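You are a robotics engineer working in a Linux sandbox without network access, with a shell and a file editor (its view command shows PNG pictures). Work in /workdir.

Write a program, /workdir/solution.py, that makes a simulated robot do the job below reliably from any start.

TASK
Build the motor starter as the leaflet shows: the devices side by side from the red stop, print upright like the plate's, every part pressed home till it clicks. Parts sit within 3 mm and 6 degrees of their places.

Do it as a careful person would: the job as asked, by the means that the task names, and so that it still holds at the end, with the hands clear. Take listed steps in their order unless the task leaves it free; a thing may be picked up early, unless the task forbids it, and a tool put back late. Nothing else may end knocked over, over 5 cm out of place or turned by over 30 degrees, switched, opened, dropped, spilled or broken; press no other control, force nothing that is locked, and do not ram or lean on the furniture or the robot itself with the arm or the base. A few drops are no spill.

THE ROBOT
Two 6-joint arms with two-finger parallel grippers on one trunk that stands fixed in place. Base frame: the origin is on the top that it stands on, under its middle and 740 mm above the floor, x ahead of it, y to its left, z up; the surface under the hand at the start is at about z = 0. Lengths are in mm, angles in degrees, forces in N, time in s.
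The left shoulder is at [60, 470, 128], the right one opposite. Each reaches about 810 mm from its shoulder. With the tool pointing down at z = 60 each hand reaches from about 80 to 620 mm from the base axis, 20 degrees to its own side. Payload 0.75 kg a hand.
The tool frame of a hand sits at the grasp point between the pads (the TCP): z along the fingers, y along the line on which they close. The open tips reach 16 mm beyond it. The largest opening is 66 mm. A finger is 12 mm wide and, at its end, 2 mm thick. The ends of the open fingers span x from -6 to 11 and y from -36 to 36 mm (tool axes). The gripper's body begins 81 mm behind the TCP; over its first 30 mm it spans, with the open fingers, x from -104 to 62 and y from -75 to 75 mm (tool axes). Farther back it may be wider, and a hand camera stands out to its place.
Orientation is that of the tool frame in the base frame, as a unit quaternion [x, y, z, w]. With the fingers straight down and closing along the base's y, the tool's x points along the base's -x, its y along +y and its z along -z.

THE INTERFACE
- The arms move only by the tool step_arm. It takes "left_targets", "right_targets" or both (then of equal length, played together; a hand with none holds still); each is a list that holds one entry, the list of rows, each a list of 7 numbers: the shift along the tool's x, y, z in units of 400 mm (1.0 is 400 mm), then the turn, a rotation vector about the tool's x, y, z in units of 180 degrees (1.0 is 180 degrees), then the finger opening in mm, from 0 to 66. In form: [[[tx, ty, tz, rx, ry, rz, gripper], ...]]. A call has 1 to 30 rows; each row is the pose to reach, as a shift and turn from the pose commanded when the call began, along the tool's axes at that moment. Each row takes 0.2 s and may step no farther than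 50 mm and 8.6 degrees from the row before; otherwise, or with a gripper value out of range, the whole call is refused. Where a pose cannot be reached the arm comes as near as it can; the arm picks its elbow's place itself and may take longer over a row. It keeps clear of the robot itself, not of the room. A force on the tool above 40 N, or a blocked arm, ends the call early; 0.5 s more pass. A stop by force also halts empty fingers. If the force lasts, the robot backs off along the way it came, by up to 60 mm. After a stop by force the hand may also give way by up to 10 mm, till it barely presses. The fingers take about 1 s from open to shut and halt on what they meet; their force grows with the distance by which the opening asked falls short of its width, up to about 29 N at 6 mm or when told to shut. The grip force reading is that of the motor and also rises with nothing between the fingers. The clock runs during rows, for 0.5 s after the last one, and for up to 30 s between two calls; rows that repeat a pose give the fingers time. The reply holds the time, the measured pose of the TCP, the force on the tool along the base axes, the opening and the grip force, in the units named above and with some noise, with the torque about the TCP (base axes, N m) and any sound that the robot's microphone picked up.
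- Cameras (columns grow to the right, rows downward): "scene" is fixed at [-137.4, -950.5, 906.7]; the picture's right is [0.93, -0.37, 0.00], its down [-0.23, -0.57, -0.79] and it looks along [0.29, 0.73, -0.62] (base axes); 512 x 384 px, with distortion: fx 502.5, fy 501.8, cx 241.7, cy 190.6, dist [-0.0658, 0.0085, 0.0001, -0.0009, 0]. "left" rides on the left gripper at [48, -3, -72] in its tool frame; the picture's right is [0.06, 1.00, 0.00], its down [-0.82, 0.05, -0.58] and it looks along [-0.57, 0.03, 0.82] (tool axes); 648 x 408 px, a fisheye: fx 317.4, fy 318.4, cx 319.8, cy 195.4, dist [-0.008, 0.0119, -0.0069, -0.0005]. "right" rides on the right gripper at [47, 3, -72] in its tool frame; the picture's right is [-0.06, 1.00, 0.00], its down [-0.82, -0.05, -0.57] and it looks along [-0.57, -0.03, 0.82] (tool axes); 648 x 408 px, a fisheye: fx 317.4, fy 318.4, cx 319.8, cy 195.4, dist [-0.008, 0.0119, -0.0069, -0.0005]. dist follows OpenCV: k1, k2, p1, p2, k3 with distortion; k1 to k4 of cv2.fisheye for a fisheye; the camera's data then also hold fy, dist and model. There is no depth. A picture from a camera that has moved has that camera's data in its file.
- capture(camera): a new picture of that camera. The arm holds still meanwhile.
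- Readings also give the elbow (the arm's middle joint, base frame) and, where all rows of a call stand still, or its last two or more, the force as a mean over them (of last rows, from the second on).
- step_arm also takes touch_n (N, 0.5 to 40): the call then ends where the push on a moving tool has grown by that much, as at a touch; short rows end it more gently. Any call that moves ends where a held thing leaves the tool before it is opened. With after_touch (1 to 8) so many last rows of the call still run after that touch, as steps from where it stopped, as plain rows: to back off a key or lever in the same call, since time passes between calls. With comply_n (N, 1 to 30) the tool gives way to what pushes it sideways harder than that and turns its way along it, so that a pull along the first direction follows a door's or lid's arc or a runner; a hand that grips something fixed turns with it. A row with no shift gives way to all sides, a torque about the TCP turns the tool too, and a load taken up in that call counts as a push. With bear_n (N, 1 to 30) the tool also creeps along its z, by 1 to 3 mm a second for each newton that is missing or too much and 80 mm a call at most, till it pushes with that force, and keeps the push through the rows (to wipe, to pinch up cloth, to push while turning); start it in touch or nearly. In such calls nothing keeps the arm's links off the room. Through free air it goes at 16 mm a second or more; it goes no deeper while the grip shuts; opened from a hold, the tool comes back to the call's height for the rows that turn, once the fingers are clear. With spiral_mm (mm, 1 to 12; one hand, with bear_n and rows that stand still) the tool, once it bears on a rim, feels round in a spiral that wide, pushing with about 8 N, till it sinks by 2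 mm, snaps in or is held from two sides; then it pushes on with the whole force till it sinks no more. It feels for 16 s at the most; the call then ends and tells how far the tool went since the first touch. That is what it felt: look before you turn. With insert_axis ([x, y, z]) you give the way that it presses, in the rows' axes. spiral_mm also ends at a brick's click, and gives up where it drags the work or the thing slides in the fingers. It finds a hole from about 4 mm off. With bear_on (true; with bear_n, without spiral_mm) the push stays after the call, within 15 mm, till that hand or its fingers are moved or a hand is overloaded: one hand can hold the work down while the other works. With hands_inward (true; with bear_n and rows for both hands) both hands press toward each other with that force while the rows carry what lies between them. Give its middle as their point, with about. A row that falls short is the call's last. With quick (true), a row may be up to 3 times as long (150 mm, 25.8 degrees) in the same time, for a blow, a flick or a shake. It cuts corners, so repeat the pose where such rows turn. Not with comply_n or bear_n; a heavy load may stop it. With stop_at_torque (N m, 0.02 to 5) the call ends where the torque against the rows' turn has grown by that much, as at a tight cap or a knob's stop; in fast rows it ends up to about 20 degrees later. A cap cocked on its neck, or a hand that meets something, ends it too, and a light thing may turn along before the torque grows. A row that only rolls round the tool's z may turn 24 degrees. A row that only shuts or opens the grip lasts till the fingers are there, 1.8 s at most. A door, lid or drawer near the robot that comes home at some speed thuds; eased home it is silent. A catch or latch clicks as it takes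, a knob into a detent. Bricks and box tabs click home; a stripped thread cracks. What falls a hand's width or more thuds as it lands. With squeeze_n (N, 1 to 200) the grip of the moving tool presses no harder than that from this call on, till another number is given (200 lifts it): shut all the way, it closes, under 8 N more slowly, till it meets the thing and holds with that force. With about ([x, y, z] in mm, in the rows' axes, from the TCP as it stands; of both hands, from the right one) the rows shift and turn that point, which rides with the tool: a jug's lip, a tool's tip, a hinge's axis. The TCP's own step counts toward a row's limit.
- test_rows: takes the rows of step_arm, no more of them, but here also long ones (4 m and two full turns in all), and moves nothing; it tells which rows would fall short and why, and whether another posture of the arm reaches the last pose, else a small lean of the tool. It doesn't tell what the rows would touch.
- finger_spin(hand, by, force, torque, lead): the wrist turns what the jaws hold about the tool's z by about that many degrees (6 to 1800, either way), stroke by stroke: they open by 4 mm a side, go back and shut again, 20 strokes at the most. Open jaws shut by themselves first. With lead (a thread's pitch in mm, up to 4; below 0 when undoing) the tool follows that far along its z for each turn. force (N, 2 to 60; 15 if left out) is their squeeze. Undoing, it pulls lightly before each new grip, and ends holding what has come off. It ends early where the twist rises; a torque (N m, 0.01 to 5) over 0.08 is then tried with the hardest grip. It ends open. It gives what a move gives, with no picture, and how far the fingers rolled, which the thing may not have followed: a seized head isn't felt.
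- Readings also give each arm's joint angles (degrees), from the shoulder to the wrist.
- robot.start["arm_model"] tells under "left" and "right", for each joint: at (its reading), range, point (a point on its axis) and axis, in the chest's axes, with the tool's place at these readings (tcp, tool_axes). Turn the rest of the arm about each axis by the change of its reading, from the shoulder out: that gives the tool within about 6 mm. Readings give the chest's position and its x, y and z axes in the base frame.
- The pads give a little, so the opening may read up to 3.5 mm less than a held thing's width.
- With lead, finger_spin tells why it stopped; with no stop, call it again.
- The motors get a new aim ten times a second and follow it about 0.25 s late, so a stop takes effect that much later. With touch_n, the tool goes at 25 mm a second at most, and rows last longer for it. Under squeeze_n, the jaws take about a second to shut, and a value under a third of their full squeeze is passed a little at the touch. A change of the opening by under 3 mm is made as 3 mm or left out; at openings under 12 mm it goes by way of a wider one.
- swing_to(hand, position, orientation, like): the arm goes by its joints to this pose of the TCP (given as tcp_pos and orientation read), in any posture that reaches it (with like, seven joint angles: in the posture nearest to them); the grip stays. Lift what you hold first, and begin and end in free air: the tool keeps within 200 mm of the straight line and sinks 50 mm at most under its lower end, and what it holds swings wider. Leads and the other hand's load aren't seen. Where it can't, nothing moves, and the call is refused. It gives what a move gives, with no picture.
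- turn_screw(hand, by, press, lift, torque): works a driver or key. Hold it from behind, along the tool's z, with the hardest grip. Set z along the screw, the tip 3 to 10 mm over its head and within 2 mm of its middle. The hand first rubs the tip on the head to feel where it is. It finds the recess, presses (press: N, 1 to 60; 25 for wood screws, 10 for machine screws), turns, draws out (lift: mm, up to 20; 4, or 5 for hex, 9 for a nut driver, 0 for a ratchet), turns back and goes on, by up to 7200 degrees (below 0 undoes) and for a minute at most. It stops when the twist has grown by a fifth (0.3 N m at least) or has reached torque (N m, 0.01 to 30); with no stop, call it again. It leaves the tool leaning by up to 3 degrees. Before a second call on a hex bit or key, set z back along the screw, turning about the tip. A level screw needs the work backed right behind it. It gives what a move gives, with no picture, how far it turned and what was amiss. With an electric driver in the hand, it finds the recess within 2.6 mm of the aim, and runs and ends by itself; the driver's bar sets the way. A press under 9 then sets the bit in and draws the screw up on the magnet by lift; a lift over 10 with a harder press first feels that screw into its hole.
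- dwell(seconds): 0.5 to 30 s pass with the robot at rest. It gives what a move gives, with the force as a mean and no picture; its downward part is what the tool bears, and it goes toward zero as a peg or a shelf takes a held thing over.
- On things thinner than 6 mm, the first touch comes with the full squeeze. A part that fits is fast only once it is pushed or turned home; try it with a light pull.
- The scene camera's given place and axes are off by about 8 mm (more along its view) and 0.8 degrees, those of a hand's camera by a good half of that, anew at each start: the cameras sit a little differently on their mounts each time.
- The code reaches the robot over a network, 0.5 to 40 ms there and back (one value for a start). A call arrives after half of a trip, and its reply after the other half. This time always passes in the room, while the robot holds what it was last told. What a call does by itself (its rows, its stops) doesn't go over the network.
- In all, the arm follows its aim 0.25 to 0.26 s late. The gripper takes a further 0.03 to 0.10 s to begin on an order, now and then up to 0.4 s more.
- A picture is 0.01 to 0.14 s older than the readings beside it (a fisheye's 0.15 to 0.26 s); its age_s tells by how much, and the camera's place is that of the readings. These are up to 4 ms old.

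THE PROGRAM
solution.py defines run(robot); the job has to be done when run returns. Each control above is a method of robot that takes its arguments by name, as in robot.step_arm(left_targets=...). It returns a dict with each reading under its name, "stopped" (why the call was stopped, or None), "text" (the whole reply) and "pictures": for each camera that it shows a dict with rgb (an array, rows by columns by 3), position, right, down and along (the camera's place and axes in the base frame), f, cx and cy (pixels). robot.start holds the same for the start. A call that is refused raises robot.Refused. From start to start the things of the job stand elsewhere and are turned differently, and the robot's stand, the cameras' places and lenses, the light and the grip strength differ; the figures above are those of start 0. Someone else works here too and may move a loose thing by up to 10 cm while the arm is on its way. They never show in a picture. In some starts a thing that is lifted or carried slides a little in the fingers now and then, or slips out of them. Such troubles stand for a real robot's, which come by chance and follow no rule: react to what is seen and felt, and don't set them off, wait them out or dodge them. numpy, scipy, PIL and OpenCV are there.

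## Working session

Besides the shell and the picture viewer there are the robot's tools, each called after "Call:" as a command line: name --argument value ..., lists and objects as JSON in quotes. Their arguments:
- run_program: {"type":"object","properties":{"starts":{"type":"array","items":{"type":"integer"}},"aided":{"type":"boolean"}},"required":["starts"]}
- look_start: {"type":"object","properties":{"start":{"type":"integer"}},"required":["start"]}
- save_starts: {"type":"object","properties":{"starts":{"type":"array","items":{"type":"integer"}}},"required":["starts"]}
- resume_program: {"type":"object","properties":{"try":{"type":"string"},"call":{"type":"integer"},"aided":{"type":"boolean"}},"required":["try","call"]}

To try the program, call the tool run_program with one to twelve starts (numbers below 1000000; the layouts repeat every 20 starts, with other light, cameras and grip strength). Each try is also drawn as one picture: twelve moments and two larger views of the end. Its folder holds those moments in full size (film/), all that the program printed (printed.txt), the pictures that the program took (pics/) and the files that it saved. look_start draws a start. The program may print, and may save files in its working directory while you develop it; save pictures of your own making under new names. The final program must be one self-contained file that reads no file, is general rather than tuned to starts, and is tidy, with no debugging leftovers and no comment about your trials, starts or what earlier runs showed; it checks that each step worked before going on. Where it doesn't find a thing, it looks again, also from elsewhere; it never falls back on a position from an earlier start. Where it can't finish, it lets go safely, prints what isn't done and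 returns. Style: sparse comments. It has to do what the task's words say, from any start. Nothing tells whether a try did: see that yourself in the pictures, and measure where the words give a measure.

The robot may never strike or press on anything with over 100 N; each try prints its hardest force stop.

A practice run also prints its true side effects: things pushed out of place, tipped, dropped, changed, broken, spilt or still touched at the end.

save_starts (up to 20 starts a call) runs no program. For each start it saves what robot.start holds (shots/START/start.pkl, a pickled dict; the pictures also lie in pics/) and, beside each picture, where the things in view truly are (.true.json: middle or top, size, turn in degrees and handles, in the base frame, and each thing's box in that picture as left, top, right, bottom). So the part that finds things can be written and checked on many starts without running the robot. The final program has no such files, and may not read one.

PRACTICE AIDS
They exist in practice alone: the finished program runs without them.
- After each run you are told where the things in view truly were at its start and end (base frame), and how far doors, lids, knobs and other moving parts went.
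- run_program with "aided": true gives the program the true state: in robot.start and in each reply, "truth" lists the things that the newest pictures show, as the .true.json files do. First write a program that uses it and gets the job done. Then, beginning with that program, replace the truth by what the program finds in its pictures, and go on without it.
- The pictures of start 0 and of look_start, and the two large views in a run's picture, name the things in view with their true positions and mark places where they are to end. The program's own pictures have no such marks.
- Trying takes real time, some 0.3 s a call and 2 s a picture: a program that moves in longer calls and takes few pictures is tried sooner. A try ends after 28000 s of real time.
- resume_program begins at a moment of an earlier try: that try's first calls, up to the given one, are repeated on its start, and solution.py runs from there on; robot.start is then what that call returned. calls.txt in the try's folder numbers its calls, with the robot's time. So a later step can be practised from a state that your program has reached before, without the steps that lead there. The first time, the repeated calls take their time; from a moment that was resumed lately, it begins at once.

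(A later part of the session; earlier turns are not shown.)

```bash
cd /workdir; cat src/a_geom.py src/b_shape.py src/c_parts.py src/e_arm.py src/g_hand.py
```

```text
"""Builds the motor starter: finds the parts with the hand cameras, sets them on the rail and clicks them home."""
import copy

import cv2
import numpy as np
from scipy.optimize import least_squares
from scipy.spatial.transform import Rotation

norm = np.linalg.norm
UP = np.array([0.0, 0.0, 1.0])


# ---------------------------------------------------------------- geometry

def rot(vector):
    return Rotation.from_rotvec(np.asarray(vector, float), degrees=True).as_matrix()


def rotvec(matrix):
    return Rotation.from_matrix(matrix).as_rotvec(degrees=True)


def pose(position=(0, 0, 0), matrix=None):
    T = np.eye(4)
    T[:3, 3] = position
    if matrix is not None:
        T[:3, :3] = matrix
    return T


def flat(x, y, z, yaw):
    return pose((x, y, z), rot((0, 0, yaw)))


def inv(T):
    return np.linalg.inv(T)


def apply(T, points):
    return np.asarray(points, float) @ T[:3, :3].T + T[:3, 3]


def motion(six):
    return pose(six[:3], rot(six[3:]))


def as_six(T):
    return np.r_[T[:3, 3], rotvec(T[:3, :3])]


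def yaw_of(T):
    return float(np.degrees(np.arctan2(T[1, 0], T[0, 0])))


def shifted(T, shift):
    return pose(shift) @ T


def wrap(angle):
    return (angle + 180) % 360 - 180


def apart(A, B):
    """The shift and turn from pose B to pose A, along the base axes."""
    return np.r_[A[:3, 3] - B[:3, 3], rotvec(A[:3, :3] @ B[:3, :3].T)]


def turned(T, about, turn):
    """T turned about a point by a rotation vector, along the base axes."""
    return pose(about, rot(turn)) @ shifted(T, -about)


def lean_of(T):
    """The small turn that would make the steepest of T's axes plumb."""
    axis = T[:3, np.abs(T[2, :3]).argmax()]
    return np.degrees(np.cross(axis * np.sign(axis[2]), UP))


def grid(*ranges):
    return np.stack(np.meshgrid(*ranges), -1).reshape(-1, len(ranges))


def tool_pose(position, yaw=0.0, tilt=0.0):
    """Fingers down; at yaw 0 the camera is on the robot's side, and a tilt brings it over the fingers."""
    return pose(position, rot((0, 0, yaw)) @ rot((0, 180 + tilt, 0)))


# ---------------------------------------------------------------- shapes

def box(width, length, z0, z1, colour, x=0.0, y=0.0, bevel=0.0):
    return (x - width / 2, y - length / 2, z0), (x + width / 2, y + length / 2, z1), colour, bevel


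class Shape:
    """A union of boxes with flat prints and round heads on it; holds pieces of its edges and spots on its skin."""

    def __init__(self, boxes, prints=(), rings=(), step=4.0):
        self.lo, self.hi, colours, self.bevels = (np.array(v, float) for v in zip(*boxes, *prints))
        self.solids = len(boxes)
        self.size = self.hi.max(0) - self.lo.min(0)
        self.centre = self.lo.min(0) + self.size / 2
        pieces = [self.edge_pieces(i, axis, step) for i in range(len(self.lo)) for axis in range(3)]
        for x, y, z, radius in rings:
            angle = np.linspace(0, 2 * np.pi, 7)
            circle = np.c_[x + radius * 1.1 * np.cos(angle), y + radius * 1.1 * np.sin(angle), np.full(7, z)]
            pieces.append(np.stack([circle[:-1], circle[1:]], 1))
        pieces = np.concatenate(pieces)
        _, first = np.unique(np.round(pieces.mean(1) * 5 + 0.13), axis=0, return_index=True)
        self.edges = pieces[np.sort(first)]
        faces = [self.face_spots(i, axis, side, step) for i in range(self.solids) for axis in range(3) for side in (0, 1)]
        spots, normals = (np.concatenate(v) for v in zip(*faces))
        keep = self.inside(spots + normals) < 0
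        for x, y, z, radius in rings:
            keep &= norm(spots - (x, y, z), axis=1) > radius + 1
        self.spots, self.normals = spots[keep], normals[keep]
        self.colours = colours[self.inside(self.spots, 0.3)]
        self.symmetric = np.allclose(sorted(self.lo[:, 1]), sorted(-self.hi[:, 1]))

    def inside(self, points, margin=0.0):
        """Index of the last box that holds each point, or -1. Prints count where there is a margin."""
        n = len(self.lo) if margin else self.solids
        within = ((points[:, None] > self.lo[:n] - margin) & (points[:, None] < self.hi[:n] + margin)).all(2)
        return np.where(within.any(1), n - 1 - within[:, ::-1].argmax(1), -1)

    def face_spots(self, i, axis, side, step):
        lo, hi = self.lo[i], self.hi[i]
        ticks = [np.linspace(a, b, 2 * round((b - a) / step - 0.1) + 1)[1::2] for a, b in zip(lo, hi)]
        ticks[axis] = [(lo, hi)[side][axis]]
        spots = np.stack(np.meshgrid(*ticks), -1).reshape(-1, 3)
        return spots, np.tile(np.eye(3)[axis] * (2 * side - 1), (len(spots), 1))

    def edge_pieces(self, i, axis, step):
        lo, hi = self.lo[i], self.hi[i]
        length = hi[axis] - lo[axis]
        if length < 2:
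            return np.zeros((0, 2, 3))
        ticks = np.linspace(lo[axis] + 0.5, hi[axis] - 0.5, max(1, round(length / step)) + 1)
        along, u, v = np.roll(np.eye(3), -axis, 0)
        line = np.stack([ticks[:-1], ticks[1:]], 1)[..., None] * along
        corners = [(u * (lo, hi)[a] + v * (lo, hi)[b], u * (1 - 2 * a), v * (1 - 2 * b)) for a in (0, 1) for b in (0, 1)]
        pieces = []
        for corner, first, second in corners:
            edge = line + corner
            around = sum(self.inside(edge.mean(1) + 0.3 * (a * u + b * v)) >= 0 for a in (-1, 1) for b in (-1, 1))
            if i >= self.solids:
                pieces.append(edge)
            else:
                pieces += [edge[around == 3], *(edge[around == 1] + self.bevels[i] * way for way in (first, second))]
        return np.concatenate(pieces)

    def hits(self, origin, points):
        """For rays from origin to points: the share of the way at which each first meets the shape."""
        direction = points - origin
        direction = np.where(np.abs(direction) < 1e-9, 1e-9, direction)[:, None]
        lo, hi = (corner[:self.solids] for corner in (self.lo + self.bevels[:, None] / 2, self.hi - self.bevels[:, None] / 2))
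        a, b = (lo - origin) / direction, (hi - origin) / direction
        enter, leave = np.minimum(a, b).max(2), np.maximum(a, b).min(2)
        return np.where((enter < leave) & (leave > 0), enter, np.inf).min(1)

    def distance(self, points):
        """From the nearest of the points to the shape."""
        beyond = np.maximum(self.lo[:self.solids] - points[:, None], points[:, None] - self.hi[:self.solids])
        return norm(np.maximum(beyond, 0), axis=2).min()

    def stood(self, matrix, x, y, floor):
        """The pose in which the shape, turned so, stands on the floor with its centre over x, y."""
        return pose(np.array([x, y, floor + np.abs(matrix[2]) @ self.size / 2]) - matrix @ self.centre, matrix)

    def rests(self, step):
        """The ways in which it can lie, upright ones first, step degrees apart."""
        ends = (0,) if self.symmetric else (0, 180)
        faces = [rot((0, 0, 0)), rot((0, 180, 0))] + [rot((0, 90, 0)) @ rot((0, 0, end + q)) for end in ends for q in (0, 90)]
        return [rot((0, 0, yaw)) @ face for face in faces for yaw in np.arange(0, 180 if self.symmetric and round(face[2, 2]) else 360, step)]


class Body:
    def __init__(self, shape, T=None):
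        self.shape, self.T = shape, T

    @property
    def centre(self):
        return apply(self.T, self.shape.centre)

    @property
    def skin(self):
        return apply(self.T, self.shape.spots)

    def distance(self, points):
        return self.shape.distance(apply(inv(self.T), points))

    def overlaps(self, other):
        return any(a.distance(b.centre + 0.6 * (b.skin[::5] - b.centre)) == 0 for a, b in ((self, other), (other, self)))


# ---------------------------------------------------------------- the kit
# Each thing's own axes: x along the rail away from the red stop, y up its print, z up from its foot.

GREY, PALE, WHITE, BLACK = (132, 135, 144), (180, 180, 182), (222, 222, 224), (54, 54, 58)
BLUE, GREEN, YELLOW, BEIGE = (50, 84, 165), (54, 132, 74), (198, 172, 62), (168, 154, 122)
ORANGE, RED, STEEL, BOARD_BLUE = (205, 109, 52), (180, 52, 46), (175, 176, 178), (54, 81, 128)


def device(width, length, shoulder, colour, nose=None, bevel=0.8):
    boxes = [box(width, length, 6, shoulder, colour, bevel=bevel)]
    boxes += [box(width, length / 2 - 19.1, 0, 6, colour, y=side * (length / 4 + 9.55), bevel=1.2) for side in (-1, 1)]
    return boxes + ([box(width, nose[0], shoulder, nose[1], colour, bevel=bevel)] if nose else [])


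def pocket(width, length, floor, colour, play):
    return [wall for side in (-1, 1) for wall in (box(2.35, length, floor, floor + 4, colour, x=side * (width / 2 + play)),
                                                  box(width, 2.35, floor, floor + 4, colour, y=side * (length / 2 + play)))]


def heads(columns, y, z, radius):
    return [(x, side * y, z, radius) for x in columns for side in (-1, 1)]


def terminal(colour, band=False):
    prints = [box(12, 10, 12, 46.1, YELLOW)] if band else []
    return Shape(device(12, 50, 30, colour, (38, 46), 0.5), prints, heads([0], 11.1, 46.1, 3.9))


SHAPES = {
    "circuit breaker": Shape(device(52, 80, 42, PALE, (45, 64)) + [box(47.4, 7.8, 64, 72, BLACK, y=-8, bevel=0.8)],
                             [box(50.4, 12.5, 64, 64, WHITE, y=15.8)], heads([-17.2, 0, 17.2], 31.3, 43.2, 2.6)),
    "fuse holder": Shape(device(18, 80, 42, GREY, (45, 64), 0.6) + pocket(12, 30, 64, GREY, 1.65),
                         rings=heads([0], 31.2, 43.5, 2.7)),
    "contactor": Shape(device(45, 80, 42, BLACK, (45, 64)) + pocket(30.5, 36.5, 64, BLACK, 2),
                       rings=heads([-15, 0, 15], 31.4, 43.8, 2.7)),
    "timer": Shape(device(18, 80, 42, BLUE, (45, 64)), [box(15.2, 11.3, 64, 64, WHITE, y=15.2)],
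                   heads([0], 31.2, 43.2, 2.8) + [(0, -6, 65.6, 6.9)]),
    "relay socket": Shape(device(28, 58, 32, BLACK) + pocket(21, 28.4, 32, BLACK, 1.95),
                          rings=heads([-8.1, 0, 8.1], 23.6, 32.8, 2.6)),
    "grey terminal": terminal(GREY),
    "blue terminal": terminal(BLUE),
    "earth terminal": terminal(GREEN, band=True),
    "end stop": Shape(device(14, 46, 32, BEIGE, bevel=0.5) + pocket(8, 27.8, 32, BEIGE, 1.7)),
    "fuse carrier": Shape([box(12, 30, 0, 22, GREEN, bevel=1.05)],
                          [box(0, 20.2, 9.2, 12.3, WHITE, x=side * 6) for side in (-1, 1)]),
    "auxiliary block": Shape([box(30, 36, 0, 24, GREY, bevel=0.9)], [box(7.8, 7.8, 24, 24, RED)],
                             heads([-7, 7], 12.1, 25.2, 2.2)),
    "relay": Shape([box(21, 28, 0, 34, ORANGE, bevel=1)], [box(7.6, 9.6, 34, 34, BLACK)]),
    "marker": Shape([box(8, 28, 0, 22, YELLOW, bevel=0.95)], [box(6, 22.4, 22.2, 22.2, WHITE)]),
}
BOARD = Shape([box(240, 280, 0, 8, BOARD_BLUE)], [box(121, 12, 8, 8, WHITE, y=-130.6)], step=8)
PLATE = Shape([box(300, 136, 0, 12, STEEL), box(11.5, 45.6, 12, 47.6, RED, x=-126.3)]
              + [box(276, 4.9, 18.5, 19.5, STEEL, y=side * 15.05) for side in (-1, 1)],
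              [box(290.5, 14.2, 12, 12, WHITE, y=-54.2)]
              + [box(1.6, 12, 12, 12, WHITE, x, -54.2) for x in (-119, -66.8, -48.4, -3, 15.2, 121)],
              [(x, 0, 13.3, 3.2) for x in (-100, 0, 100)] + [(-126.3, 0, 48.5, 2.6)], step=6)


# ---------------------------------------------------------------- arms

JOINTS = [0, 1, 3, 4, 5, 6]
FRICTION = np.array([0.33, 0.6, 0.44, 0.12, 0.11, 0.23])  # degrees by which a sliding joint trails its aim
STIFFNESS = np.array([1.2, 4.4, 3.9, 1.4, 0.7, 0.3])  # N m per degree
SCATTER = np.array([0.1, 0.16, 0.25, 0.1, 0.16, 0.15])
UNITS = np.array([400, 400, 400, 180, 180, 180])
SMOOTH = [1, 3, 4, 5]  # the joints that can make small steps
OPEN = 66.0


class Trouble(Exception):
    pass


class Chain:
    """An arm's joints, from the robot's own model."""

    def __init__(self, model, chest):
        self.at, self.range = np.array(model["at"])[JOINTS], np.array(model["range"])[JOINTS]
        self.points, axes = np.array(model["point"])[JOINTS] + chest, np.array(model["axis"])[JOINTS]
        self.axes = axes / norm(axes, axis=1)[:, None]
        self.tool = pose(np.add(model["tcp"], chest), rot(rotvec(np.transpose(model["tool_axes"]))))

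    def forward(self, angles):
        """The tool's pose and its slopes against the joints."""
        T, axes, points = np.eye(4), [], []
        for axis, point, turn in zip(self.axes, self.points, rot(self.axes * (angles - self.at)[:, None])):
            axes.append(T[:3, :3] @ axis)
            points.append(apply(T, point))
            T = T @ pose(point - turn @ point, turn)
        T = T @ self.tool
        return T, np.vstack([np.radians(np.cross(axes, T[:3, 3] - np.array(points))).T, np.transpose(axes)])

    def solve(self, goal, angles):
        for _ in range(50):
            T, slopes = self.forward(angles)
            miss = apart(goal, T)
            if np.abs(miss).max() < 0.002:
                angles = wrap(angles)
                inside = (angles > self.range[:, 0] + 2) & (angles < self.range[:, 1] - 2)
                return angles if inside.all() else None
            step = np.linalg.solve(slopes.T @ slopes + 1e-5 * np.eye(6), slopes.T @ miss)
            angles = angles + step * min(1, 15 / np.abs(step).max())
        return None


class Sag:
    """How far the joints rest from their aims, learnt on the way. The state holds each joint's own share, the
    weights that the arm and its load hang on them, and the error in the pose that is believed to be commanded."""

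    def __init__(self, chain):
        self.chain = chain
        self.state = np.r_[0, 0.35, -0.1, 0, 0.4, 0, -1, 0.8, 3.3, 0.016, 0, np.zeros(6)]
        self.doubt = np.diag(np.r_[np.full(6, 0.25), 2, 1, 2, 0.01, 0, 3, 3, 3, 0.7, 0.7, 0.7] ** 2)

    def terms(self, angles):
        T, slopes = self.chain.forward(angles)
        points = np.array([[0, 0, 0], [100, 0, 0], [0, 0, -186], [0, 0, 30]]) @ T[:3, :3].T
        levers = np.degrees(slopes[2] + np.radians(np.cross(slopes[3:].T, points[:, None])[..., 2])) / -1000 / STIFFNESS
        return np.c_[np.eye(6), levers[:3].T, np.eye(6)[1] * angles[1], levers[3], inv(slopes)]

    def at(self, angles):
        return self.terms(angles) @ self.state

    def carry(self, weight):
        self.state[10], self.doubt[10], self.doubt[:, 10] = weight, 0, 0
        self.doubt[10, 10] = (0.3 * weight) ** 2

    def lose_track(self):
        self.doubt[11:, 11:] += np.diag([6, 6, 6, 1.5, 1.5, 1.5]) ** 2

    def learn(self, angles, surprise, joints):
        """Gives the shift and turn by which the commanded pose has to be corrected."""
        self.doubt[:6, :6] += 0.05 ** 2 * np.eye(6)
        terms = self.terms(angles)[joints]
        gain = self.doubt @ terms.T @ inv(terms @ self.doubt @ terms.T + np.diag(SCATTER[joints] ** 2))
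        self.state += gain @ surprise[joints]
        self.doubt -= gain @ terms @ self.doubt
        correction, self.state[11:] = self.state[11:].copy(), 0
        return correction


class Arm:
    """Moves one tool to true poses: allows for the joints' offsets, their sag and their friction."""

    def __init__(self, robot, side):
        self.robot, self.side = robot, side
        self.chain = Chain(robot.start["arm_model"][side], np.array(robot.start["chest position"]))
        self.errors, self.sag = np.zeros(9), Sag(self.chain)
        self.opening, self.heard = OPEN, ""
        self.read(robot.start)
        self.aim = self.angles - self.sag.at(self.angles)
        self.command = self.chain.forward(self.aim)[0]

    def read(self, reply):
        self.stopped = reply.get("stopped")
        self.heard += str(reply.get("heard", ""))
        self.gap = reply[self.side + "_finger_gap"]
        self.force = np.array(reply.get(self.side + "_mean force", reply[self.side + "_force"]))
        self.reading = pose(reply[self.side + "_tcp_pos"],
                            Rotation.from_quat(reply[self.side + "_orientation"]).as_matrix())
        rounded = np.array(reply[self.side + "_joint angles"])[JOINTS]
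        T, slopes = self.chain.forward(rounded)
        self.angles = rounded + np.linalg.solve(slopes.T @ slopes + 3 * np.eye(6), slopes.T @ apart(self.reading, T))

    @property
    def clicked(self):
        return "snap" in self.heard or "click" in self.heard

    def tool_at(self, angles, errors=None):
        errors = self.errors if errors is None else errors
        return shifted(self.chain.forward(angles + errors[:6])[0], errors[6:])

    @property
    def tool(self):
        return self.tool_at(self.angles)

    def angles_for(self, goal, near=None):
        near = self.angles if near is None else near
        angles = self.chain.solve(shifted(goal, -self.errors[6:]), near + self.errors[:6])
        if angles is None:
            raise Trouble("out of reach")
        return angles - self.errors[:6]

    def eased(self, goal):
        """The goal, leant toward the shoulder as far as it takes to keep the elbow bent."""
        out = np.r_[(goal[:3, 3] - self.chain.points[0])[:2], 0]
        for lean in range(0, 25, 2):
            T = turned(goal, goal[:3, 3], lean * np.cross(out / norm(out), UP))
            angles = self.chain.solve(T, self.angles + self.errors[:6])
            if angles is not None and angles[2] > 42:
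                break
        return T

    def slopes_at(self, point):
        """How a point given in the tool's axes shifts, and how the tool turns, with each joint."""
        T, slopes = self.chain.forward(self.angles + self.errors[:6])
        slopes[:3] += np.radians(np.cross(slopes[3:].T, T[:3, :3] @ point)).T
        return slopes

    def rows(self, aims, opening):
        steps = [as_six(inv(self.command) @ self.chain.forward(aim)[0]) for aim in aims]
        return {self.side + "_targets": [[[*map(float, step / UNITS), float(opening)] for step in steps]]}

    def send(self, aims):
        self.read(self.robot.step_arm(**self.rows(aims, self.opening)))
        self.aim = self.angles if self.stopped else aims[-1]
        self.command = self.chain.forward(self.aim)[0]
        if self.stopped:
            self.sag.lose_track()
            raise Trouble(self.stopped)

    def follow(self, path, free=True):
        """Leads each joint along the path by its friction and lets it rest at the end. A free way teaches the sag."""
        before = self.angles
        steps = np.diff([before, *path], axis=0)
        leads = FRICTION * np.where(np.abs(steps) > 0.01 * np.abs(steps).max(1, keepdims=True), np.sign(steps), 0)
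        aims = path - np.array([self.sag.at(angles) for angles in path])
        self.send([*(aims + leads), aims[-1] + leads[-1], aims[-1] + leads[-1], aims[-1]])
        if free:
            way = np.sign(leads[-1])
            slid = (way * (path[-1] - before) > 0.1) | (way * (path[-1] - path[len(path) // 3]) > 0.5)
            correction = self.sag.learn(self.angles, self.angles - path[-1], np.flatnonzero(slid))
            self.command = pose(self.command[:3, 3] + correction[:3], rot(correction[3:]) @ self.command[:3, :3])

    def path(self, goal, shares):
        """Joint angles along a straight line to goal, turning the way that the joints' ranges allow."""
        start, way, path = self.tool[:3, 3], self.angles_for(goal) - self.angles, []
        for share in shares:
            near = self.angles + share * way
            path.append(self.angles_for(pose(start + share * (goal[:3, 3] - start), self.tool_at(near)[:3, :3]), near))

    def move(self, goal, step=28.0):
        """Goes straight to goal, step mm a row at most."""
        poses = [self.tool_at(angles) for angles in self.path(goal, np.linspace(0, 1, 5))]
        ways = np.array([apart(b, a) for a, b in zip(poses, poses[1:])])
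        count = 4 * max(norm(ways[:, :3], axis=1).max() / step, norm(ways[:, 3:], axis=1).max() / 5.5)
        if count > 23:
            self.move(poses[2], step)
            return self.move(goal, step)
        steps = np.r_[0.5, np.ones(max(0, int(count) - 1)), 0.7, 0.45, 0.25, 0.1]
        self.follow(self.path(goal, np.cumsum(steps) / steps.sum()))

    def miss(self, goal, point):
        return apply(goal, point) - apply(self.tool, point)

    def ease(self, goal, point, free=True):
        """Brings a point of the tool to where it would be at goal with the shoulder and the wrist alone."""
        turn = np.zeros(6)
        wanted = np.r_[self.miss(goal, point), apart(goal, self.tool)[5]]
        slopes = self.slopes_at(point)[[0, 1, 2, 5]][:, SMOOTH]
        turn[SMOOTH] = np.linalg.solve(slopes.T @ slopes + 0.02 * np.eye(4), slopes.T @ wanted)
        turn[np.abs(turn) < 0.06] = 0
        self.follow(self.angles + np.outer([0.25, 0.5, 0.75, 0.92, 1], turn), free)

    def trim(self, goal, point, across=0.6, height=2.0):
        for _ in range(4):
            miss = self.miss(goal, point)
            if norm(miss[:2]) < across and abs(miss[2]) < height:
                return
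            self.ease(shifted(goal, (0, 0, -miss[2] if abs(miss[2]) < height else 0)), point)

    def bear(self, force, point):
        """Pushes with about that force (base axes) at a point of the tool, by leading each joint as its load asks."""
        load = np.degrees(self.slopes_at(point)[:3].T @ force) / 1000 / STIFFNESS
        aim = self.angles - self.sag.at(self.angles) + load + FRICTION * np.sign(load) * (0, 1, 0, 0, 0, 0)
        self.send([*np.linspace(self.aim, aim, 5)[1:], aim, aim])

    def set_opening(self, opening):
        self.opening = float(opening)
        self.read(self.robot.step_arm(**{self.side + "_targets": [[[0.0] * 6 + [self.opening]] * 3]}))


# ---------------------------------------------------------------- hands

TIP = 16.2
PADS = np.array([3.0, 0.0, 10.0])
HOUSING = np.vstack([grid(np.linspace(-104, 62, 9), np.linspace(-75, 75, 9), (-81, -130)), grid((30, 52), (-20, 0, 20), -68)])


def hull(opening):
    """Points on the gripper, in the tool's axes."""
    depth, across, outer, side = grid(np.linspace(0, 96, 13), (0, 0.5, 1), (0, 1), (-1, 1)).T
    thickness = np.minimum(2.3 + 0.43 * depth, 38)
    fingers = np.c_[8 + 0.2 * depth - across * (9.7 + 0.56 * depth), side * (opening / 2 + outer * thickness), TIP - depth]
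    return np.vstack([fingers, HOUSING])


class Hand(Arm):
    """An arm with its camera, what it holds (load, in the tool's axes) and where it has seen the plate and its board."""

    def __init__(self, robot, side):
        super().__init__(robot, side)
        picture = robot.start["pictures"][side]
        axes = rot(rotvec(np.c_[picture["right"], picture["down"], picture["along"]]))
        self.mount = inv(self.reading) @ pose(picture["position"], axes)
        self.outward = 1 if side == "left" else -1
        self.sightings, self.places = [], {}
        self.load, self.support, self.ceiling = None, 1.0, 100.0

    def picture(self):
        return self.robot.capture(camera=self.side)["pictures"][self.side]

    def look(self):
        return View(self.picture(), self.tool, self.mount, self.gap)

    def aimed(self, spot, yaw, tilt, distance, lean):
        """The pose from which the camera has the spot at that distance, lean degrees off the tool's z."""
        T = tool_pose((0, 0, 0), yaw, tilt)
        sight = rot((0, -lean, 0))[:, 2]
        return shifted(T, spot - apply(T, self.mount[:3, 3] + distance * sight))

    def above(self, T):
        """T, raised till the hand and its load are over everything."""
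        points = np.vstack([hull(self.gap), self.load.skin]) if self.load else hull(self.gap)
        return self.eased(shifted(T, UP * max(0, self.ceiling - apply(T, points)[:, 2].min())))

    def rise(self):
        goal = self.above(self.tool)
        if goal[2, 3] > self.tool[2, 3] + 6:
            self.move(goal, 20)

    def travel(self, goal):
        self.rise()
        self.move(self.above(goal))

    def park(self):
        self.travel(tool_pose((300, 300 * self.outward, 230), 45, 10))

    def reaches(self, goal, opening, margin):
        """Whether the arm gets down to goal with margin mm to spare from its own base."""
        inward = (self.chain.points[0] - goal[:3, 3]) * (1, 1, 0)
        try:
            path = self.path(self.above(goal), np.linspace(0.2, 1, 5))
            last = self.angles_for(shifted(goal, margin * inward / norm(inward)), path[-1])
        except Trouble:
            return False
        return "every row" in self.robot.test_rows(**self.rows([*path, last], opening))["text"]

    def floor(self, x, y):
        for name, shape in (("board", BOARD), ("plate", PLATE)):
            if (np.abs(apply(inv(self.places[name]), (x, y, 0))) < shape.size / 2)[:2].all():
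                return shape.hi[0, 2]
        return 0.0

    def look_at_load(self):
        view = self.look()
        self.support, self.load.T = in_hand(view, self.load.shape, self.load.T, self.support)
        if self.support < 0.25:
            raise Trouble("it doesn't show between the fingers")
        return view

    def release(self):
        self.sag.carry(0)
        self.load = None
        self.set_opening(min(OPEN, self.gap + 13))

    def sight(self, name, shape, shot, around):
        """Fits the board or the plate in a picture, and the joints' offsets to all that was seen so far."""
        picture, angles = shot
        view = View(picture, self.tool_at(angles), self.mount, self.gap)
        _, body = search(view, Body(shape, self.places.get(name, around)), [], 70, np.arange(-12, 13, 3), 5)
        fit = Fit(view, [body], [], body.T, (10, 10, 10, 3, 3, 3), (12, 6, 3))
        if fit.support > 0.42:
            self.sightings.append((name, angles, view.tool, fit))
            self.places = calibrate(self, self.sightings)
        return fit.support > 0.42

    def shoot(self, *aim):
        self.travel(self.aimed(*aim))
        return self.picture(), self.angles

    def survey(self):
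        """Calibrates on the board and the plate. Gives the views of the board."""
        board, plate = np.array([295, 305 * self.outward, 0]), np.array([265, 30 * self.outward, 0])
        shots = [self.shoot(board, *aim) for aim in ((0, 24, 330, 29), (-50, 20, 300, 27), (90, 15, 320, 27))]
        self.mount = mount_from_fingers([View(picture, self.tool, self.mount, self.gap) for picture, _ in shots])
        seen = sum(self.sight("board", BOARD, shot, flat(*board, -90)) for shot in shots)
        for yaw in (45, -20):
            if seen < 2:
                seen += self.sight("board", BOARD, self.shoot(board, yaw, 20, 340, 27), flat(*board, -90))
        seen = 0
        for yaw, distance in ((90, 230), (0, 290), (45, 260), (70, 280)):
            if seen < 2:
                seen += self.sight("plate", PLATE, self.shoot(plate, yaw, 0, distance, 20), flat(265, -25, 0, -90))
        if len(self.places) < 2:
            raise Trouble(f"the {self.side} camera doesn't find its board and the plate")
        return [View(picture, self.tool_at(angles), self.mount, self.gap) for picture, angles in shots]
```

```bash
cd /workdir; cat src/d_view.py src/f_calib.py src/log.py dv.py
```

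```text
# ---------------------------------------------------------------- pictures

FINGER_EDGES = (((8.0, 0.0, 16.2), (-1.7, 0.0, 16.2), 0.15, 0.85, 1),
                ((8.0, 2.3, 16.2), (19.27, 26.66, -40.0), 0.05, 0.85, -1),
                ((-1.7, -0.05, 16.2), (-23.74, 6.05, -45.0), 0.03, 0.95, 1))
FINGER_OUTLINE = ((-38, 10, -84), (-1.7, 0, 16.2), (8, 0, 16.2), (8, 2.3, 16.2), (19.3, 26.7, -40),
                  (25, 30, -47), (26, 90, -47))
SHADE = (0.56, 0.6, 0.66)


def hues(rgb):
    """Colours in units in which about 1 tells two things apart; the table counts as (170, 170, 170)."""
    red, green, blue = np.moveaxis(np.asarray(rgb, np.float32), -1, 0)
    total = red + green + blue + 30
    return np.stack([(red - blue) / total / 0.06, (2 * green - red - blue) / total / 0.09, np.log(total) / 0.4], -1)


class View:
    """A hand camera's picture. tool is where the tool is believed to be, mount the camera's place on it."""

    def __init__(self, picture, tool, mount, gap):
        self.rgb, self.lens = picture["rgb"], picture
        self.tool, self.mount, self.gap = tool, mount, gap
        self.tones = cv2.GaussianBlur(16 * np.sqrt(self.rgb.astype(np.float32) + 10), (0, 0), 0.7)
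        self.clear = self.clear_mask()
        shown = self.rgb[self.clear > 0][::7].astype(np.float32)
        table = shown[(shown.min(1) > 0.7 * shown.max(1)) & (shown.max(1) > 90)]
        self.white = np.median(table, 0) if len(table) > 200 else np.full(3, 160, np.float32)
        self.hues = hues(cv2.GaussianBlur(self.rgb / self.white * 170, (0, 0), 1))
        self.grains = {}

    @property
    def camera(self):
        return self.tool @ self.mount

    def lens_map(self, points):
        radius = np.hypot(points[..., 0], points[..., 1]) + 1e-9
        angle = np.minimum(np.arctan2(radius, points[..., 2]), 1.5)
        scale = angle * np.polyval([*self.lens["dist"][3::-1], 1], angle ** 2) / radius
        return np.stack([self.lens["f"] * scale * points[..., 0] + self.lens["cx"],
                         self.lens["fy"] * scale * points[..., 1] + self.lens["cy"]], -1)

    def project(self, points):
        return self.lens_map(apply(inv(self.camera), points))

    def rays(self, pixels):
        plane = (pixels - (self.lens["cx"], self.lens["cy"])) / (self.lens["f"], self.lens["fy"])
        radius = norm(plane, axis=-1, keepdims=True) + 1e-9
        angle = radius / np.polyval([*self.lens["dist"][3::-1], 1], radius ** 2)
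        return np.concatenate([plane / radius * np.sin(angle), np.cos(angle)], -1) @ self.camera[:3, :3].T

    def on_level(self, pixels, height):
        eye, rays = self.camera[:3, 3], self.rays(pixels)
        return eye + rays * (height - eye[2]) / np.minimum(rays[..., 2:], -0.1)

    def clear_mask(self):
        """Pixels that show neither the fingers nor the lens's dark border."""
        height, width = self.rgb.shape[:2]
        mask = np.zeros((height, width), np.uint8)
        cv2.circle(mask, (round(self.lens["cx"]), round(self.lens["cy"])), round(self.lens["f"] * 1.04), 1, -1)
        corners = np.array(FINGER_OUTLINE, float) + (0, self.gap / 2, 0)
        outline = np.concatenate([np.linspace(a, b, 12) for a, b in zip(corners, corners[1:])])
        for side in (-1, 1):
            polygon = self.lens_map(apply(inv(self.mount), outline * (1, side, 1)))
            polygon = np.vstack([polygon, [width / 2 + side * width, 2 * height]])
            cv2.fillPoly(mask, [np.round(polygon).astype(np.int32)], 0)
        return cv2.erode(mask, np.ones((7, 7), np.uint8), borderValue=0).astype(np.float32)

    def baring(self, body):
        """A copy in which a held body counts as clear right up to the fingers."""
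        points = apply(inv(self.tool) @ body.T, body.shape.edges.reshape(-1, 3))
        pixels = self.lens_map(apply(inv(self.mount), points[np.abs(points[:, 1]) < self.gap / 2 + 2]))
        view, mask = copy.copy(self), np.zeros_like(self.clear)
        if len(pixels):
            cv2.fillConvexPoly(mask, cv2.convexHull(np.round(pixels).astype(np.int32)), 1)
        view.clear, view.grains = np.maximum(self.clear, cv2.dilate(mask, np.ones((11, 11)))), {}
        return view

    def sample(self, image, pixels):
        grid = np.asarray(pixels, np.float32).reshape(-1, 2)
        spare = -len(grid) % 512
        grid = np.pad(grid, ((0, spare), (0, 0))).reshape(-1, 512, 2)
        values = cv2.remap(image, grid, None, cv2.INTER_LINEAR).reshape(-1, *image.shape[2:])
        return values[:len(values) - spare].reshape(*np.shape(pixels)[:-1], *image.shape[2:])

    def unhidden(self, points, bodies):
        eye = self.camera[:3, 3]
        seen = self.sample(self.clear, self.project(points)) > 0.99
        for body in bodies:
            back = inv(body.T)
            far = norm(points[seen] - eye, axis=1)
            seen[seen] = body.shape.hits(apply(back, eye), apply(back, points[seen])) * far > far - 0.5
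        return seen

    def grain(self, blur):
        """For each pixel: the doubled angle of the edges round it, as cosine and sine, and whether it is clear."""
        if blur not in self.grains:
            slope = cv2.Scharr(self.tones, -1, 1, 0) / 32 + 1j * cv2.Scharr(self.tones, -1, 0, 1) / 32
            grey = slope.mean(2, keepdims=True)
            doubled = grey[..., 0] ** 2 + ((slope - grey) ** 2).sum(2)
            doubled *= self.clear / (np.abs(doubled) + 9)
            soft = cv2.GaussianBlur(np.dstack([doubled.real, doubled.imag]), (0, 0), blur)
            self.grains[blur] = np.dstack([soft * np.hypot(1, blur * 0.65), self.clear]).astype(np.float32)
        return self.grains[blur]

    def edge_peaks(self, ends, reach):
        """Looks across each projected edge piece; gives its normal, and the offsets and weights of the steps there."""
        along = ends[:, 1] - ends[:, 0]
        normal = along[:, ::-1] * (-1, 1) / norm(along, axis=1)[:, None]
        offsets = np.arange(-reach - 2, reach + 3)
        spots = ends[:, None, 0] + np.linspace(0.1, 0.9, 5)[:, None] * along[:, None]
        grid = spots[:, :, None] + offsets[:, None] * normal[:, None, None]
        profile = self.sample(self.tones, grid).mean(1)
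        slope = (profile[:, 2:] - profile[:, :-2]) / 2
        grey = slope.mean(2)
        strength = np.sqrt(grey ** 2 + ((slope - grey[..., None]) ** 2).sum(2))
        left, middle, right = strength[:, :-2], strength[:, 1:-1], strength[:, 2:]
        peak = (middle > left) & (middle >= right) & (self.sample(self.clear, grid[:, 2, 2:-2]) > 0.5)
        place = offsets[2:-2] + np.clip((left - right) / np.minimum(2 * (left - 2 * middle + right), -1e-6), -1, 1)
        return normal, place, np.where(peak, middle ** 2 / (middle ** 2 + 9), 0)

    def visible_edges(self, bodies, others, most=2000):
        edges = np.concatenate([apply(body.T, body.shape.edges) for body in bodies])
        edges = edges[thin(len(edges), most)]
        ends = self.project(edges)
        edges = edges[norm(ends[:, 1] - ends[:, 0], axis=1) > 1.5]
        return edges[self.unhidden(edges.mean(1), [*bodies, *others])] if len(edges) else edges


def thin(count, most):
    return np.unique(np.linspace(0, count - 1, min(count, most)).astype(int))


def likeness(view, body, others, shifts, blur, most=110):
    """How well the body's colours and edges match the picture when it is slid by each of the shifts (x, y)."""
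    def slid(points):
        base = view.project(points)
        slopes = np.stack([view.project(points + step) - base for step in np.eye(3)[:2]])
        return (base + np.tensordot(shifts, slopes, 1)).astype(np.float32)

    shape, eye = body.shape, apply(inv(body.T), view.camera[:3, 3])
    sight = eye - shape.spots
    facing = (sight * shape.normals).sum(1) / norm(sight, axis=1)
    chosen = np.flatnonzero(np.arange(len(facing)) * 0.618 % 1 < facing * min(1, 8 * most / len(facing)))
    chosen = chosen[view.unhidden(apply(body.T, shape.spots[chosen]), [body, *others])]
    edges = view.visible_edges([body], others, 3 * most)
    if len(chosen) < 4 or len(edges) < 8:
        return np.zeros(len(shifts)), np.zeros(len(shifts))
    chosen, edges = chosen[thin(len(chosen), most)], edges[thin(len(edges), most)]
    expected = hues(shape.colours[chosen] * np.where(shape.normals[chosen] @ body.T[2:3, :3].T > 0.5, 1, SHADE))
    leeway = 1 + 0.15 * norm(expected[:, :2], axis=1, keepdims=True) * (1, 1, 0)
    pixels = slid(apply(body.T, shape.spots[chosen]))
    distance = (((view.sample(view.hues, pixels) - expected) / leeway.astype(np.float32)) ** 2).sum(2)
    clear = view.sample(view.clear, pixels)
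    colour = (clear / (1 + (distance / 2) ** 2)).sum(1) / (0.7 * clear.sum(1) + 0.3 * len(chosen))
    along = np.diff(view.project(edges), axis=1)[:, 0] @ (1, 1j)
    doubled = -(along / np.abs(along)) ** 2
    grain = view.sample(view.grain(blur), slid(edges.mean(1)))
    edge = (grain[..., 0] * doubled.real + grain[..., 1] * doubled.imag).sum(1)
    return colour, edge / (0.7 * grain[..., 2].sum(1) + 0.3 * len(edges))


def search(view, body, others, reach, yaws, step=2.2):
    """The best match within reach mm of the body, at these turns from it; step is in pixels."""
    pitch = step * norm(view.camera[:3, 3] - body.centre) / view.lens["f"]
    ticks = np.arange(-round(reach / pitch), round(reach / pitch) + 1) * pitch
    shifts, best = grid(ticks, ticks), (-1.0, body)
    for yaw in yaws:
        T = turned(body.T, body.centre, yaw * UP)
        colour, edge = likeness(view, Body(body.shape, T), others, shifts, 0.7 * step)
        score = colour * (edge + 0.15)
        if score.max() > best[0]:
            best = score.max(), Body(body.shape, shifted(T, (*shifts[score.argmax()], 0)))
    return best


class Fit:
    """Moves bodies as one till their edges lie on the picture's. spread is how far they may go (mm, degrees)."""

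    def __init__(self, view, bodies, others, pivot, spread, reaches=(10, 5, 3)):
        self.six, self.support, self.count = np.zeros(6), 0.0, 0
        self.pivot = pivot
        prior = np.diag(1 / np.maximum(spread, 1e-4) ** 2)
        self.information = prior
        for reach in reaches:
            moved = [Body(body.shape, self.move @ body.T) for body in bodies]
            edges = view.visible_edges(moved, others)
            self.count = len(edges)
            if self.count < 8:
                self.support = 0.0
                return
            ends = view.project(edges)
            normal, place, weight = view.edge_peaks(ends, reach)
            weight *= np.minimum(norm(ends[:, 1] - ends[:, 0], axis=1) / 6, 1)[:, None] ** 0.5
            points = apply(inv(self.move), edges.mean(1))
            base = view.project(edges.mean(1))

            def offset(six):
                return ((view.project(apply(self.moved_by(six), points)) - base) * normal).sum(1)

            slopes = np.stack([offset(self.six + 0.01 * e) for e in np.eye(6)], 1) / 0.01
            for width in np.geomspace(reach / 2, max(reach / 4, 0.7), 6):
                miss = place - offset(self.six)[:, None]
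                belief = weight * np.exp(-0.5 * (miss / width) ** 2)
                trust = belief.sum(1) / (belief.sum(1) + 0.25)
                pull = (belief * miss).sum(1) / (belief.sum(1) + 1e-9)
                scaled = slopes.T * trust / (1.5 * width) ** 2
                self.information = scaled @ slopes + prior
                self.six = self.six + np.linalg.solve(self.information, scaled @ pull - prior @ self.six)
            self.support = float((belief.max(1)).mean())

    def moved_by(self, six):
        return self.pivot @ motion(six) @ inv(self.pivot)

    @property
    def move(self):
        return self.moved_by(self.six)


def score_of(view, body, others):
    colour, edge = likeness(view, body, others, np.zeros((1, 2)), 1.2, 250)
    return float(colour[0] * edge[0])


def best_of(matches):
    return max(matches, key=lambda match: match[0], default=(0.0, None))


def settle(view, body, others, reach, yaws=(-4, 0, 4), loose=False):
    """Searches near a body and fits what it finds there. A loose fit also lets it lean and stand higher or lower."""
    _, body = search(view, body, others, reach, yaws)
    matches = []
    for spread, reaches, share in (((4, 4, 1.5, 0.7, 0.7, 5), (5, 3), 1), ((6, 6, 6, 8, 8, 6), (14, 9, 5, 3), 0.85))[:1 + loose]:
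        fitted = Body(body.shape, Fit(view, [body], others, pose(body.centre), spread, reaches).move @ body.T)
        matches.append((share * score_of(view, fitted, others), fitted))
    return best_of(matches)


def scan(view, shape, cells, rests, others):
    """The best match within 25 mm of any cell (x, y, floor), leaving out what is known to be something else."""
    found, shifts = [], grid(*[np.arange(-24, 25, 4.0)] * 2)
    for cell in cells:
        near = [other for other in others if other.distance(np.array([cell])) < 110]
        bodies = [Body(shape, shape.stood(rest, *cell)) for rest in rests]
        if any(likeness(view, body, near, shifts, 2.1, 30)[0].max() > 0.3 for body in bodies[::20]):
            matches = sorted((search(view, body, near, 26, [0], 3) for body in bodies), key=lambda match: -match[0])
            found += [match for match in matches[:1 + len(rests) // 12] if not any(map(match[1].overlaps, near))]
    found.sort(key=lambda match: -match[0])
    return best_of(settle(view, body, others, 4) for _, body in found[:3 + len(rests) // 12])


def in_hand(view, shape, held, expected):
    """Fits a held part, from many starts if it shows less well than expected. Gives its support and its pose in the tool."""
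    def fitted(x, z, pitch):
        body = Body(shape, view.tool @ motion((x, 0, z, 0, pitch, 0)) @ held)
        fit = Fit(view.baring(body), [body], [], view.tool, (4, 1.5, 4, 1.5, 4, 2), (12, 6, 3))
        return fit.support, inv(view.tool) @ fit.move @ body.T

    best = fitted(0, 0, 0)
    if best[0] < 0.87 * expected:
        other = best_of(fitted(*slide) for slide in grid((-4, 0, 4), (-5, 0, 5, 10, 15), (-16, -8, 0, 8, 16)))
        best = other if other[0] > 1.08 * best[0] else best
    return best


# ---------------------------------------------------------------- calibration

def mount_from_fingers(views):
    """Where the camera sits on the hand, from the outline of the open fingers against the brightest background."""
    view = views[0]
    bright = np.minimum(np.max([v.rgb.max(2) for v in views], 0), 110).astype(np.float32)
    points, across = [], []
    for start, end, first, last, outward in FINGER_EDGES:
        for side in (-1, 1):
            shares = np.linspace(first, last, 6 if start[2] == end[2] else 14)[:, None]
            line = (np.add(start, shares * np.subtract(end, start)) + (0, view.gap / 2, 0)) * (1, side, 1)
            along = np.gradient(view.lens_map(apply(inv(view.mount), line)), axis=0)
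            points.append(line)
            across.append(along[:, ::-1] * (-1, 1) / norm(along, axis=1)[:, None] * side * outward)
    points, across = np.concatenate(points), np.concatenate(across)
    best = np.zeros(3)
    for reach, count, blur in ((13, 19, 3.0), (2, 9, 1.5), (0.6, 9, 1.0)):
        shifts = best + grid(*[np.linspace(-reach, reach, count)] * 3)
        pixels = view.lens_map(apply(inv(view.mount), points - shifts[:, None]))
        image = cv2.GaussianBlur(bright, (0, 0), blur)
        step = view.sample(image, pixels + blur * across) - view.sample(image, pixels - blur * across)
        best = shifts[step.mean(1).argmax()]
    return shifted(view.mount, best)


def calibrate(arm, sightings):
    """Fits the joints' offsets to sightings (name, joint angles, tool pose, Fit) of things that lie flat and still."""
    names = sorted({sighting[0] for sighting in sightings})
    seen = {name: fit.move @ fit.pivot for name, _, _, fit in sightings}
    weights = [np.linalg.cholesky(inv(inv(fit.information) + np.diag([0.7, 0.7, 0.7, 0.15, 0.15, 0.15]) ** 2)).T
               for *_, fit in sightings]

    def places(values):
        return {name: flat(x, y, 0, yaw) for name, (x, y, yaw) in zip(names, values[9:].reshape(-1, 3))}

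    def misses(values):
        place = places(values)
        rows = [weight @ as_six(inv(fit.move @ fit.pivot) @ tool @ inv(arm.tool_at(angles, values[:9])) @ place[name])
                for (name, angles, tool, fit), weight in zip(sightings, weights)]
        return np.r_[np.concatenate(rows), values[:9] / (1, 1.5, 1.5, 4, 4, 5, 3, 3, 3)]

    start = np.concatenate([arm.errors] + [[*seen[name][:2, 3], yaw_of(seen[name])] for name in names])
    result = least_squares(misses, start, loss="soft_l1", f_scale=2)
    arm.errors = result.x[:9]
    return places(result.x)


import pickle, time, functools
np.set_printoptions(precision=1,suppress=True,linewidth=200)
TR=open('trace.txt','w',buffering=1)
def tr(*a): print(SP.n,*a,file=TR)
class Spy:
    def __init__(s,r): s.r=r; s.log=[]; s.start=r.start; s.Refused=r.Refused; s.truth={}; s.n=0; s.t=0
    def __getattr__(s,k):
        def f(**kw):
            s.n+=1
            rep=getattr(s.r,k)(**kw); s.log.append((k,kw,rep)); s.t=rep.get('t',s.t)
            if k=='capture': s.truth=rep.get('truth',[])
            if rep.get('heard') or rep.get('stopped'): tr('   >>',rep.get('heard'),rep.get('stopped'))
            if k=='test_rows' and 'every' not in rep['text']: tr('   test',rep['text'][:150])
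            return rep
        return f
    def save(s): pickle.dump((s.start,s.log),open('log.pkl','wb'))
def near_truth(name,c):
    t=[t for t in SP.truth if name.split()[-1] in t['name'].split()[-1] and (not 'terminal' in name or name==t['name'])]
    if not t: return None
    t=min(t,key=lambda t:norm(np.subtract(t['centre'],c))); return t['centre'],t['yaw'],t['tilt']
def spy(cls,name,after):
    f=getattr(cls,name)
    def g(self,*a,**k):
        r=f(self,*a,**k); after(self,r,*a); return r
    setattr(cls,name,g)
def before(cls,name,fn):
    f=getattr(cls,name)
    def g(self,*a,**k):
        fn(self,*a); return f(self,*a,**k)
    setattr(cls,name,g)
_so=score_of; LS=[0]
def score_of(*a): LS[0]=_so(*a); return LS[0]
_bo=best_of
def best_of(m): r=_bo(m); LS[0]=r[0]; return r
_Fit=Fit; LF=[None]
def Fit(*a): LF[0]=_Fit(*a); return LF[0]
spy(Part,'seen_at',lambda p,r,T:tr(' seen',p.name,'%.2f'%LS[0],p.centre,rotvec(p.T[:3,:3]),near_truth(p.name,p.centre)))
spy(Job,'observe',lambda j,r,p:tr('  obs',r,'held',as_six(p.grip.T@p.hand.load.T),'%.2f'%p.hand.support,'plate',LF[0].six,'%.2f'%LF[0].support,near_truth(p.name,(p.hand.tool@p.hand.load.T)[:3,3])))
spy(Job,'inspect',lambda j,r,p,v:tr(' DONE',p.name,as_six(inv(p.seat)@p.sits),'%.2f'%LS[0],'nominal y',-25-p.seat[0,3],near_truth(p.name,p.centre),'t',SP.t))
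spy(Job,'match_near',lambda j,r,p,v,s,re:tr(' match',re,'%.2f'%r[0],r[1] and (r[1].centre,rotvec(r[1].T[:3,:3])),near_truth(p.name,s)))
spy(Arm,'bear',lambda h,r,f,pt:tr('   bear',-f[2],apply(h.tool,pt),h.force))
spy(Hand,'survey',lambda h,r:tr(h.side,h.errors,len(h.sightings),h.places['plate'][:2,3]))
before(Job,'take',lambda j,p,g:tr('TAKE',p.name,'std' if g is p.grip else as_six(g.T)))
before(Job,'put',lambda j,p,T:tr('PUT',p.name,as_six(T)))
before(Job,'find',lambda j,p:tr('FIND',p.name,None if p.T is None else p.centre))
_print=print
def print(*a,**k):
    if not k: tr('PRINT',*a); a=(SP.n,*[str(x)[:110] for x in a])
    _print(*a,**k)
_run=run
def run(robot):
    global SP
    SP=Spy(robot); t0=time.process_time()
    try: _run(SP)
    finally: SP.save(); _print('calls',SP.n,'t',SP.t,'cpu',round(time.process_time()-t0))
import sys,pickle,glob,time,types,json
for f in sorted(glob.glob('/workdir/src/[a-h]_*.py')): exec(open(f).read())
from sheet import looks, sheet
from lay import LAY
np.set_printoptions(precision=2,suppress=True,linewidth=170)
TRUE={'rail contactor':'contactor','blue timer':'timer','orange relay':'relay','yellow marker':'marker'}
def start_of(s): return pickle.load(open(f'/workdir/shots/{s}/start.pkl','rb'))
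def arm_of(st,side): return Arm(types.SimpleNamespace(start=st),side)
def given_mount(A,pic):
    return inv(A.reading)@pose(pic['position'],rot(rotvec(np.c_[pic['right'],pic['down'],pic['along']])))
def draw(view,bodies,k=1,others=(),col=(0,0,255),im=None):
    if im is None:
        im=cv2.resize(np.ascontiguousarray(view.rgb[...,::-1]),None,fx=k,fy=k,interpolation=cv2.INTER_CUBIC)
        cs,_=cv2.findContours(cv2.resize(view.clear.astype(np.uint8),None,fx=k,fy=k,interpolation=0),cv2.RETR_LIST,cv2.CHAIN_APPROX_NONE)
        cv2.drawContours(im,cs,-1,(0,160,0),1)
    if not bodies: return im
    for a,b in view.project(view.visible_edges(bodies,others)):
        m=(a+b)/2; a=m+(a-m)*.6; b=m+(b-m)*.6
        cv2.line(im,tuple(np.round(((a+.5)*k-.5)*16).astype(int)),tuple(np.round(((b+.5)*k-.5)*16).astype(int)),col,1,cv2.LINE_AA,4)
    return im
def truth(s):
    out=[]
    for t in LAY[s]:
        n=TRUE.get(t['name'],t['name'])
        if n in SHAPES: out.append(Body(SHAPES[n],flat(*t['centre'][:2],8,t['yaw'])))
        elif 'board' in n: out.append(Body(BOARD,flat(*t['centre'][:2],0,t['yaw'])))
        elif 'plate' in n: out.append(Body(PLATE,flat(*t['centre'][:2],0,t['yaw'])))
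    return out
def replay(run,hook=None,code=None):
    """Runs a try's own program on its log; hook(kind, locals) sees every Fit."""
    st,log=pickle.load(open(f'/workdir/runs/{run}/log.pkl','rb')); it=iter(log)
    class R:
        start=st; Refused=RuntimeError; n=0; truth=[]
        def where(s,n): return []
        def __getattr__(s,k):
            def f(**kw):
                kk,_,r=next(it); s.n+=1; assert kk==k,(kk,k); s.truth=r.get('truth',s.truth); return r
            return f
    G={'print':lambda *a,**k:None}; exec(open(code or f'/workdir/runs/{run}/solution.py').read(),G); r=R()
    if hook: hook(G,r)
    try: G['job'](r)
    except (StopIteration,G['Trouble']): pass
    return G
```

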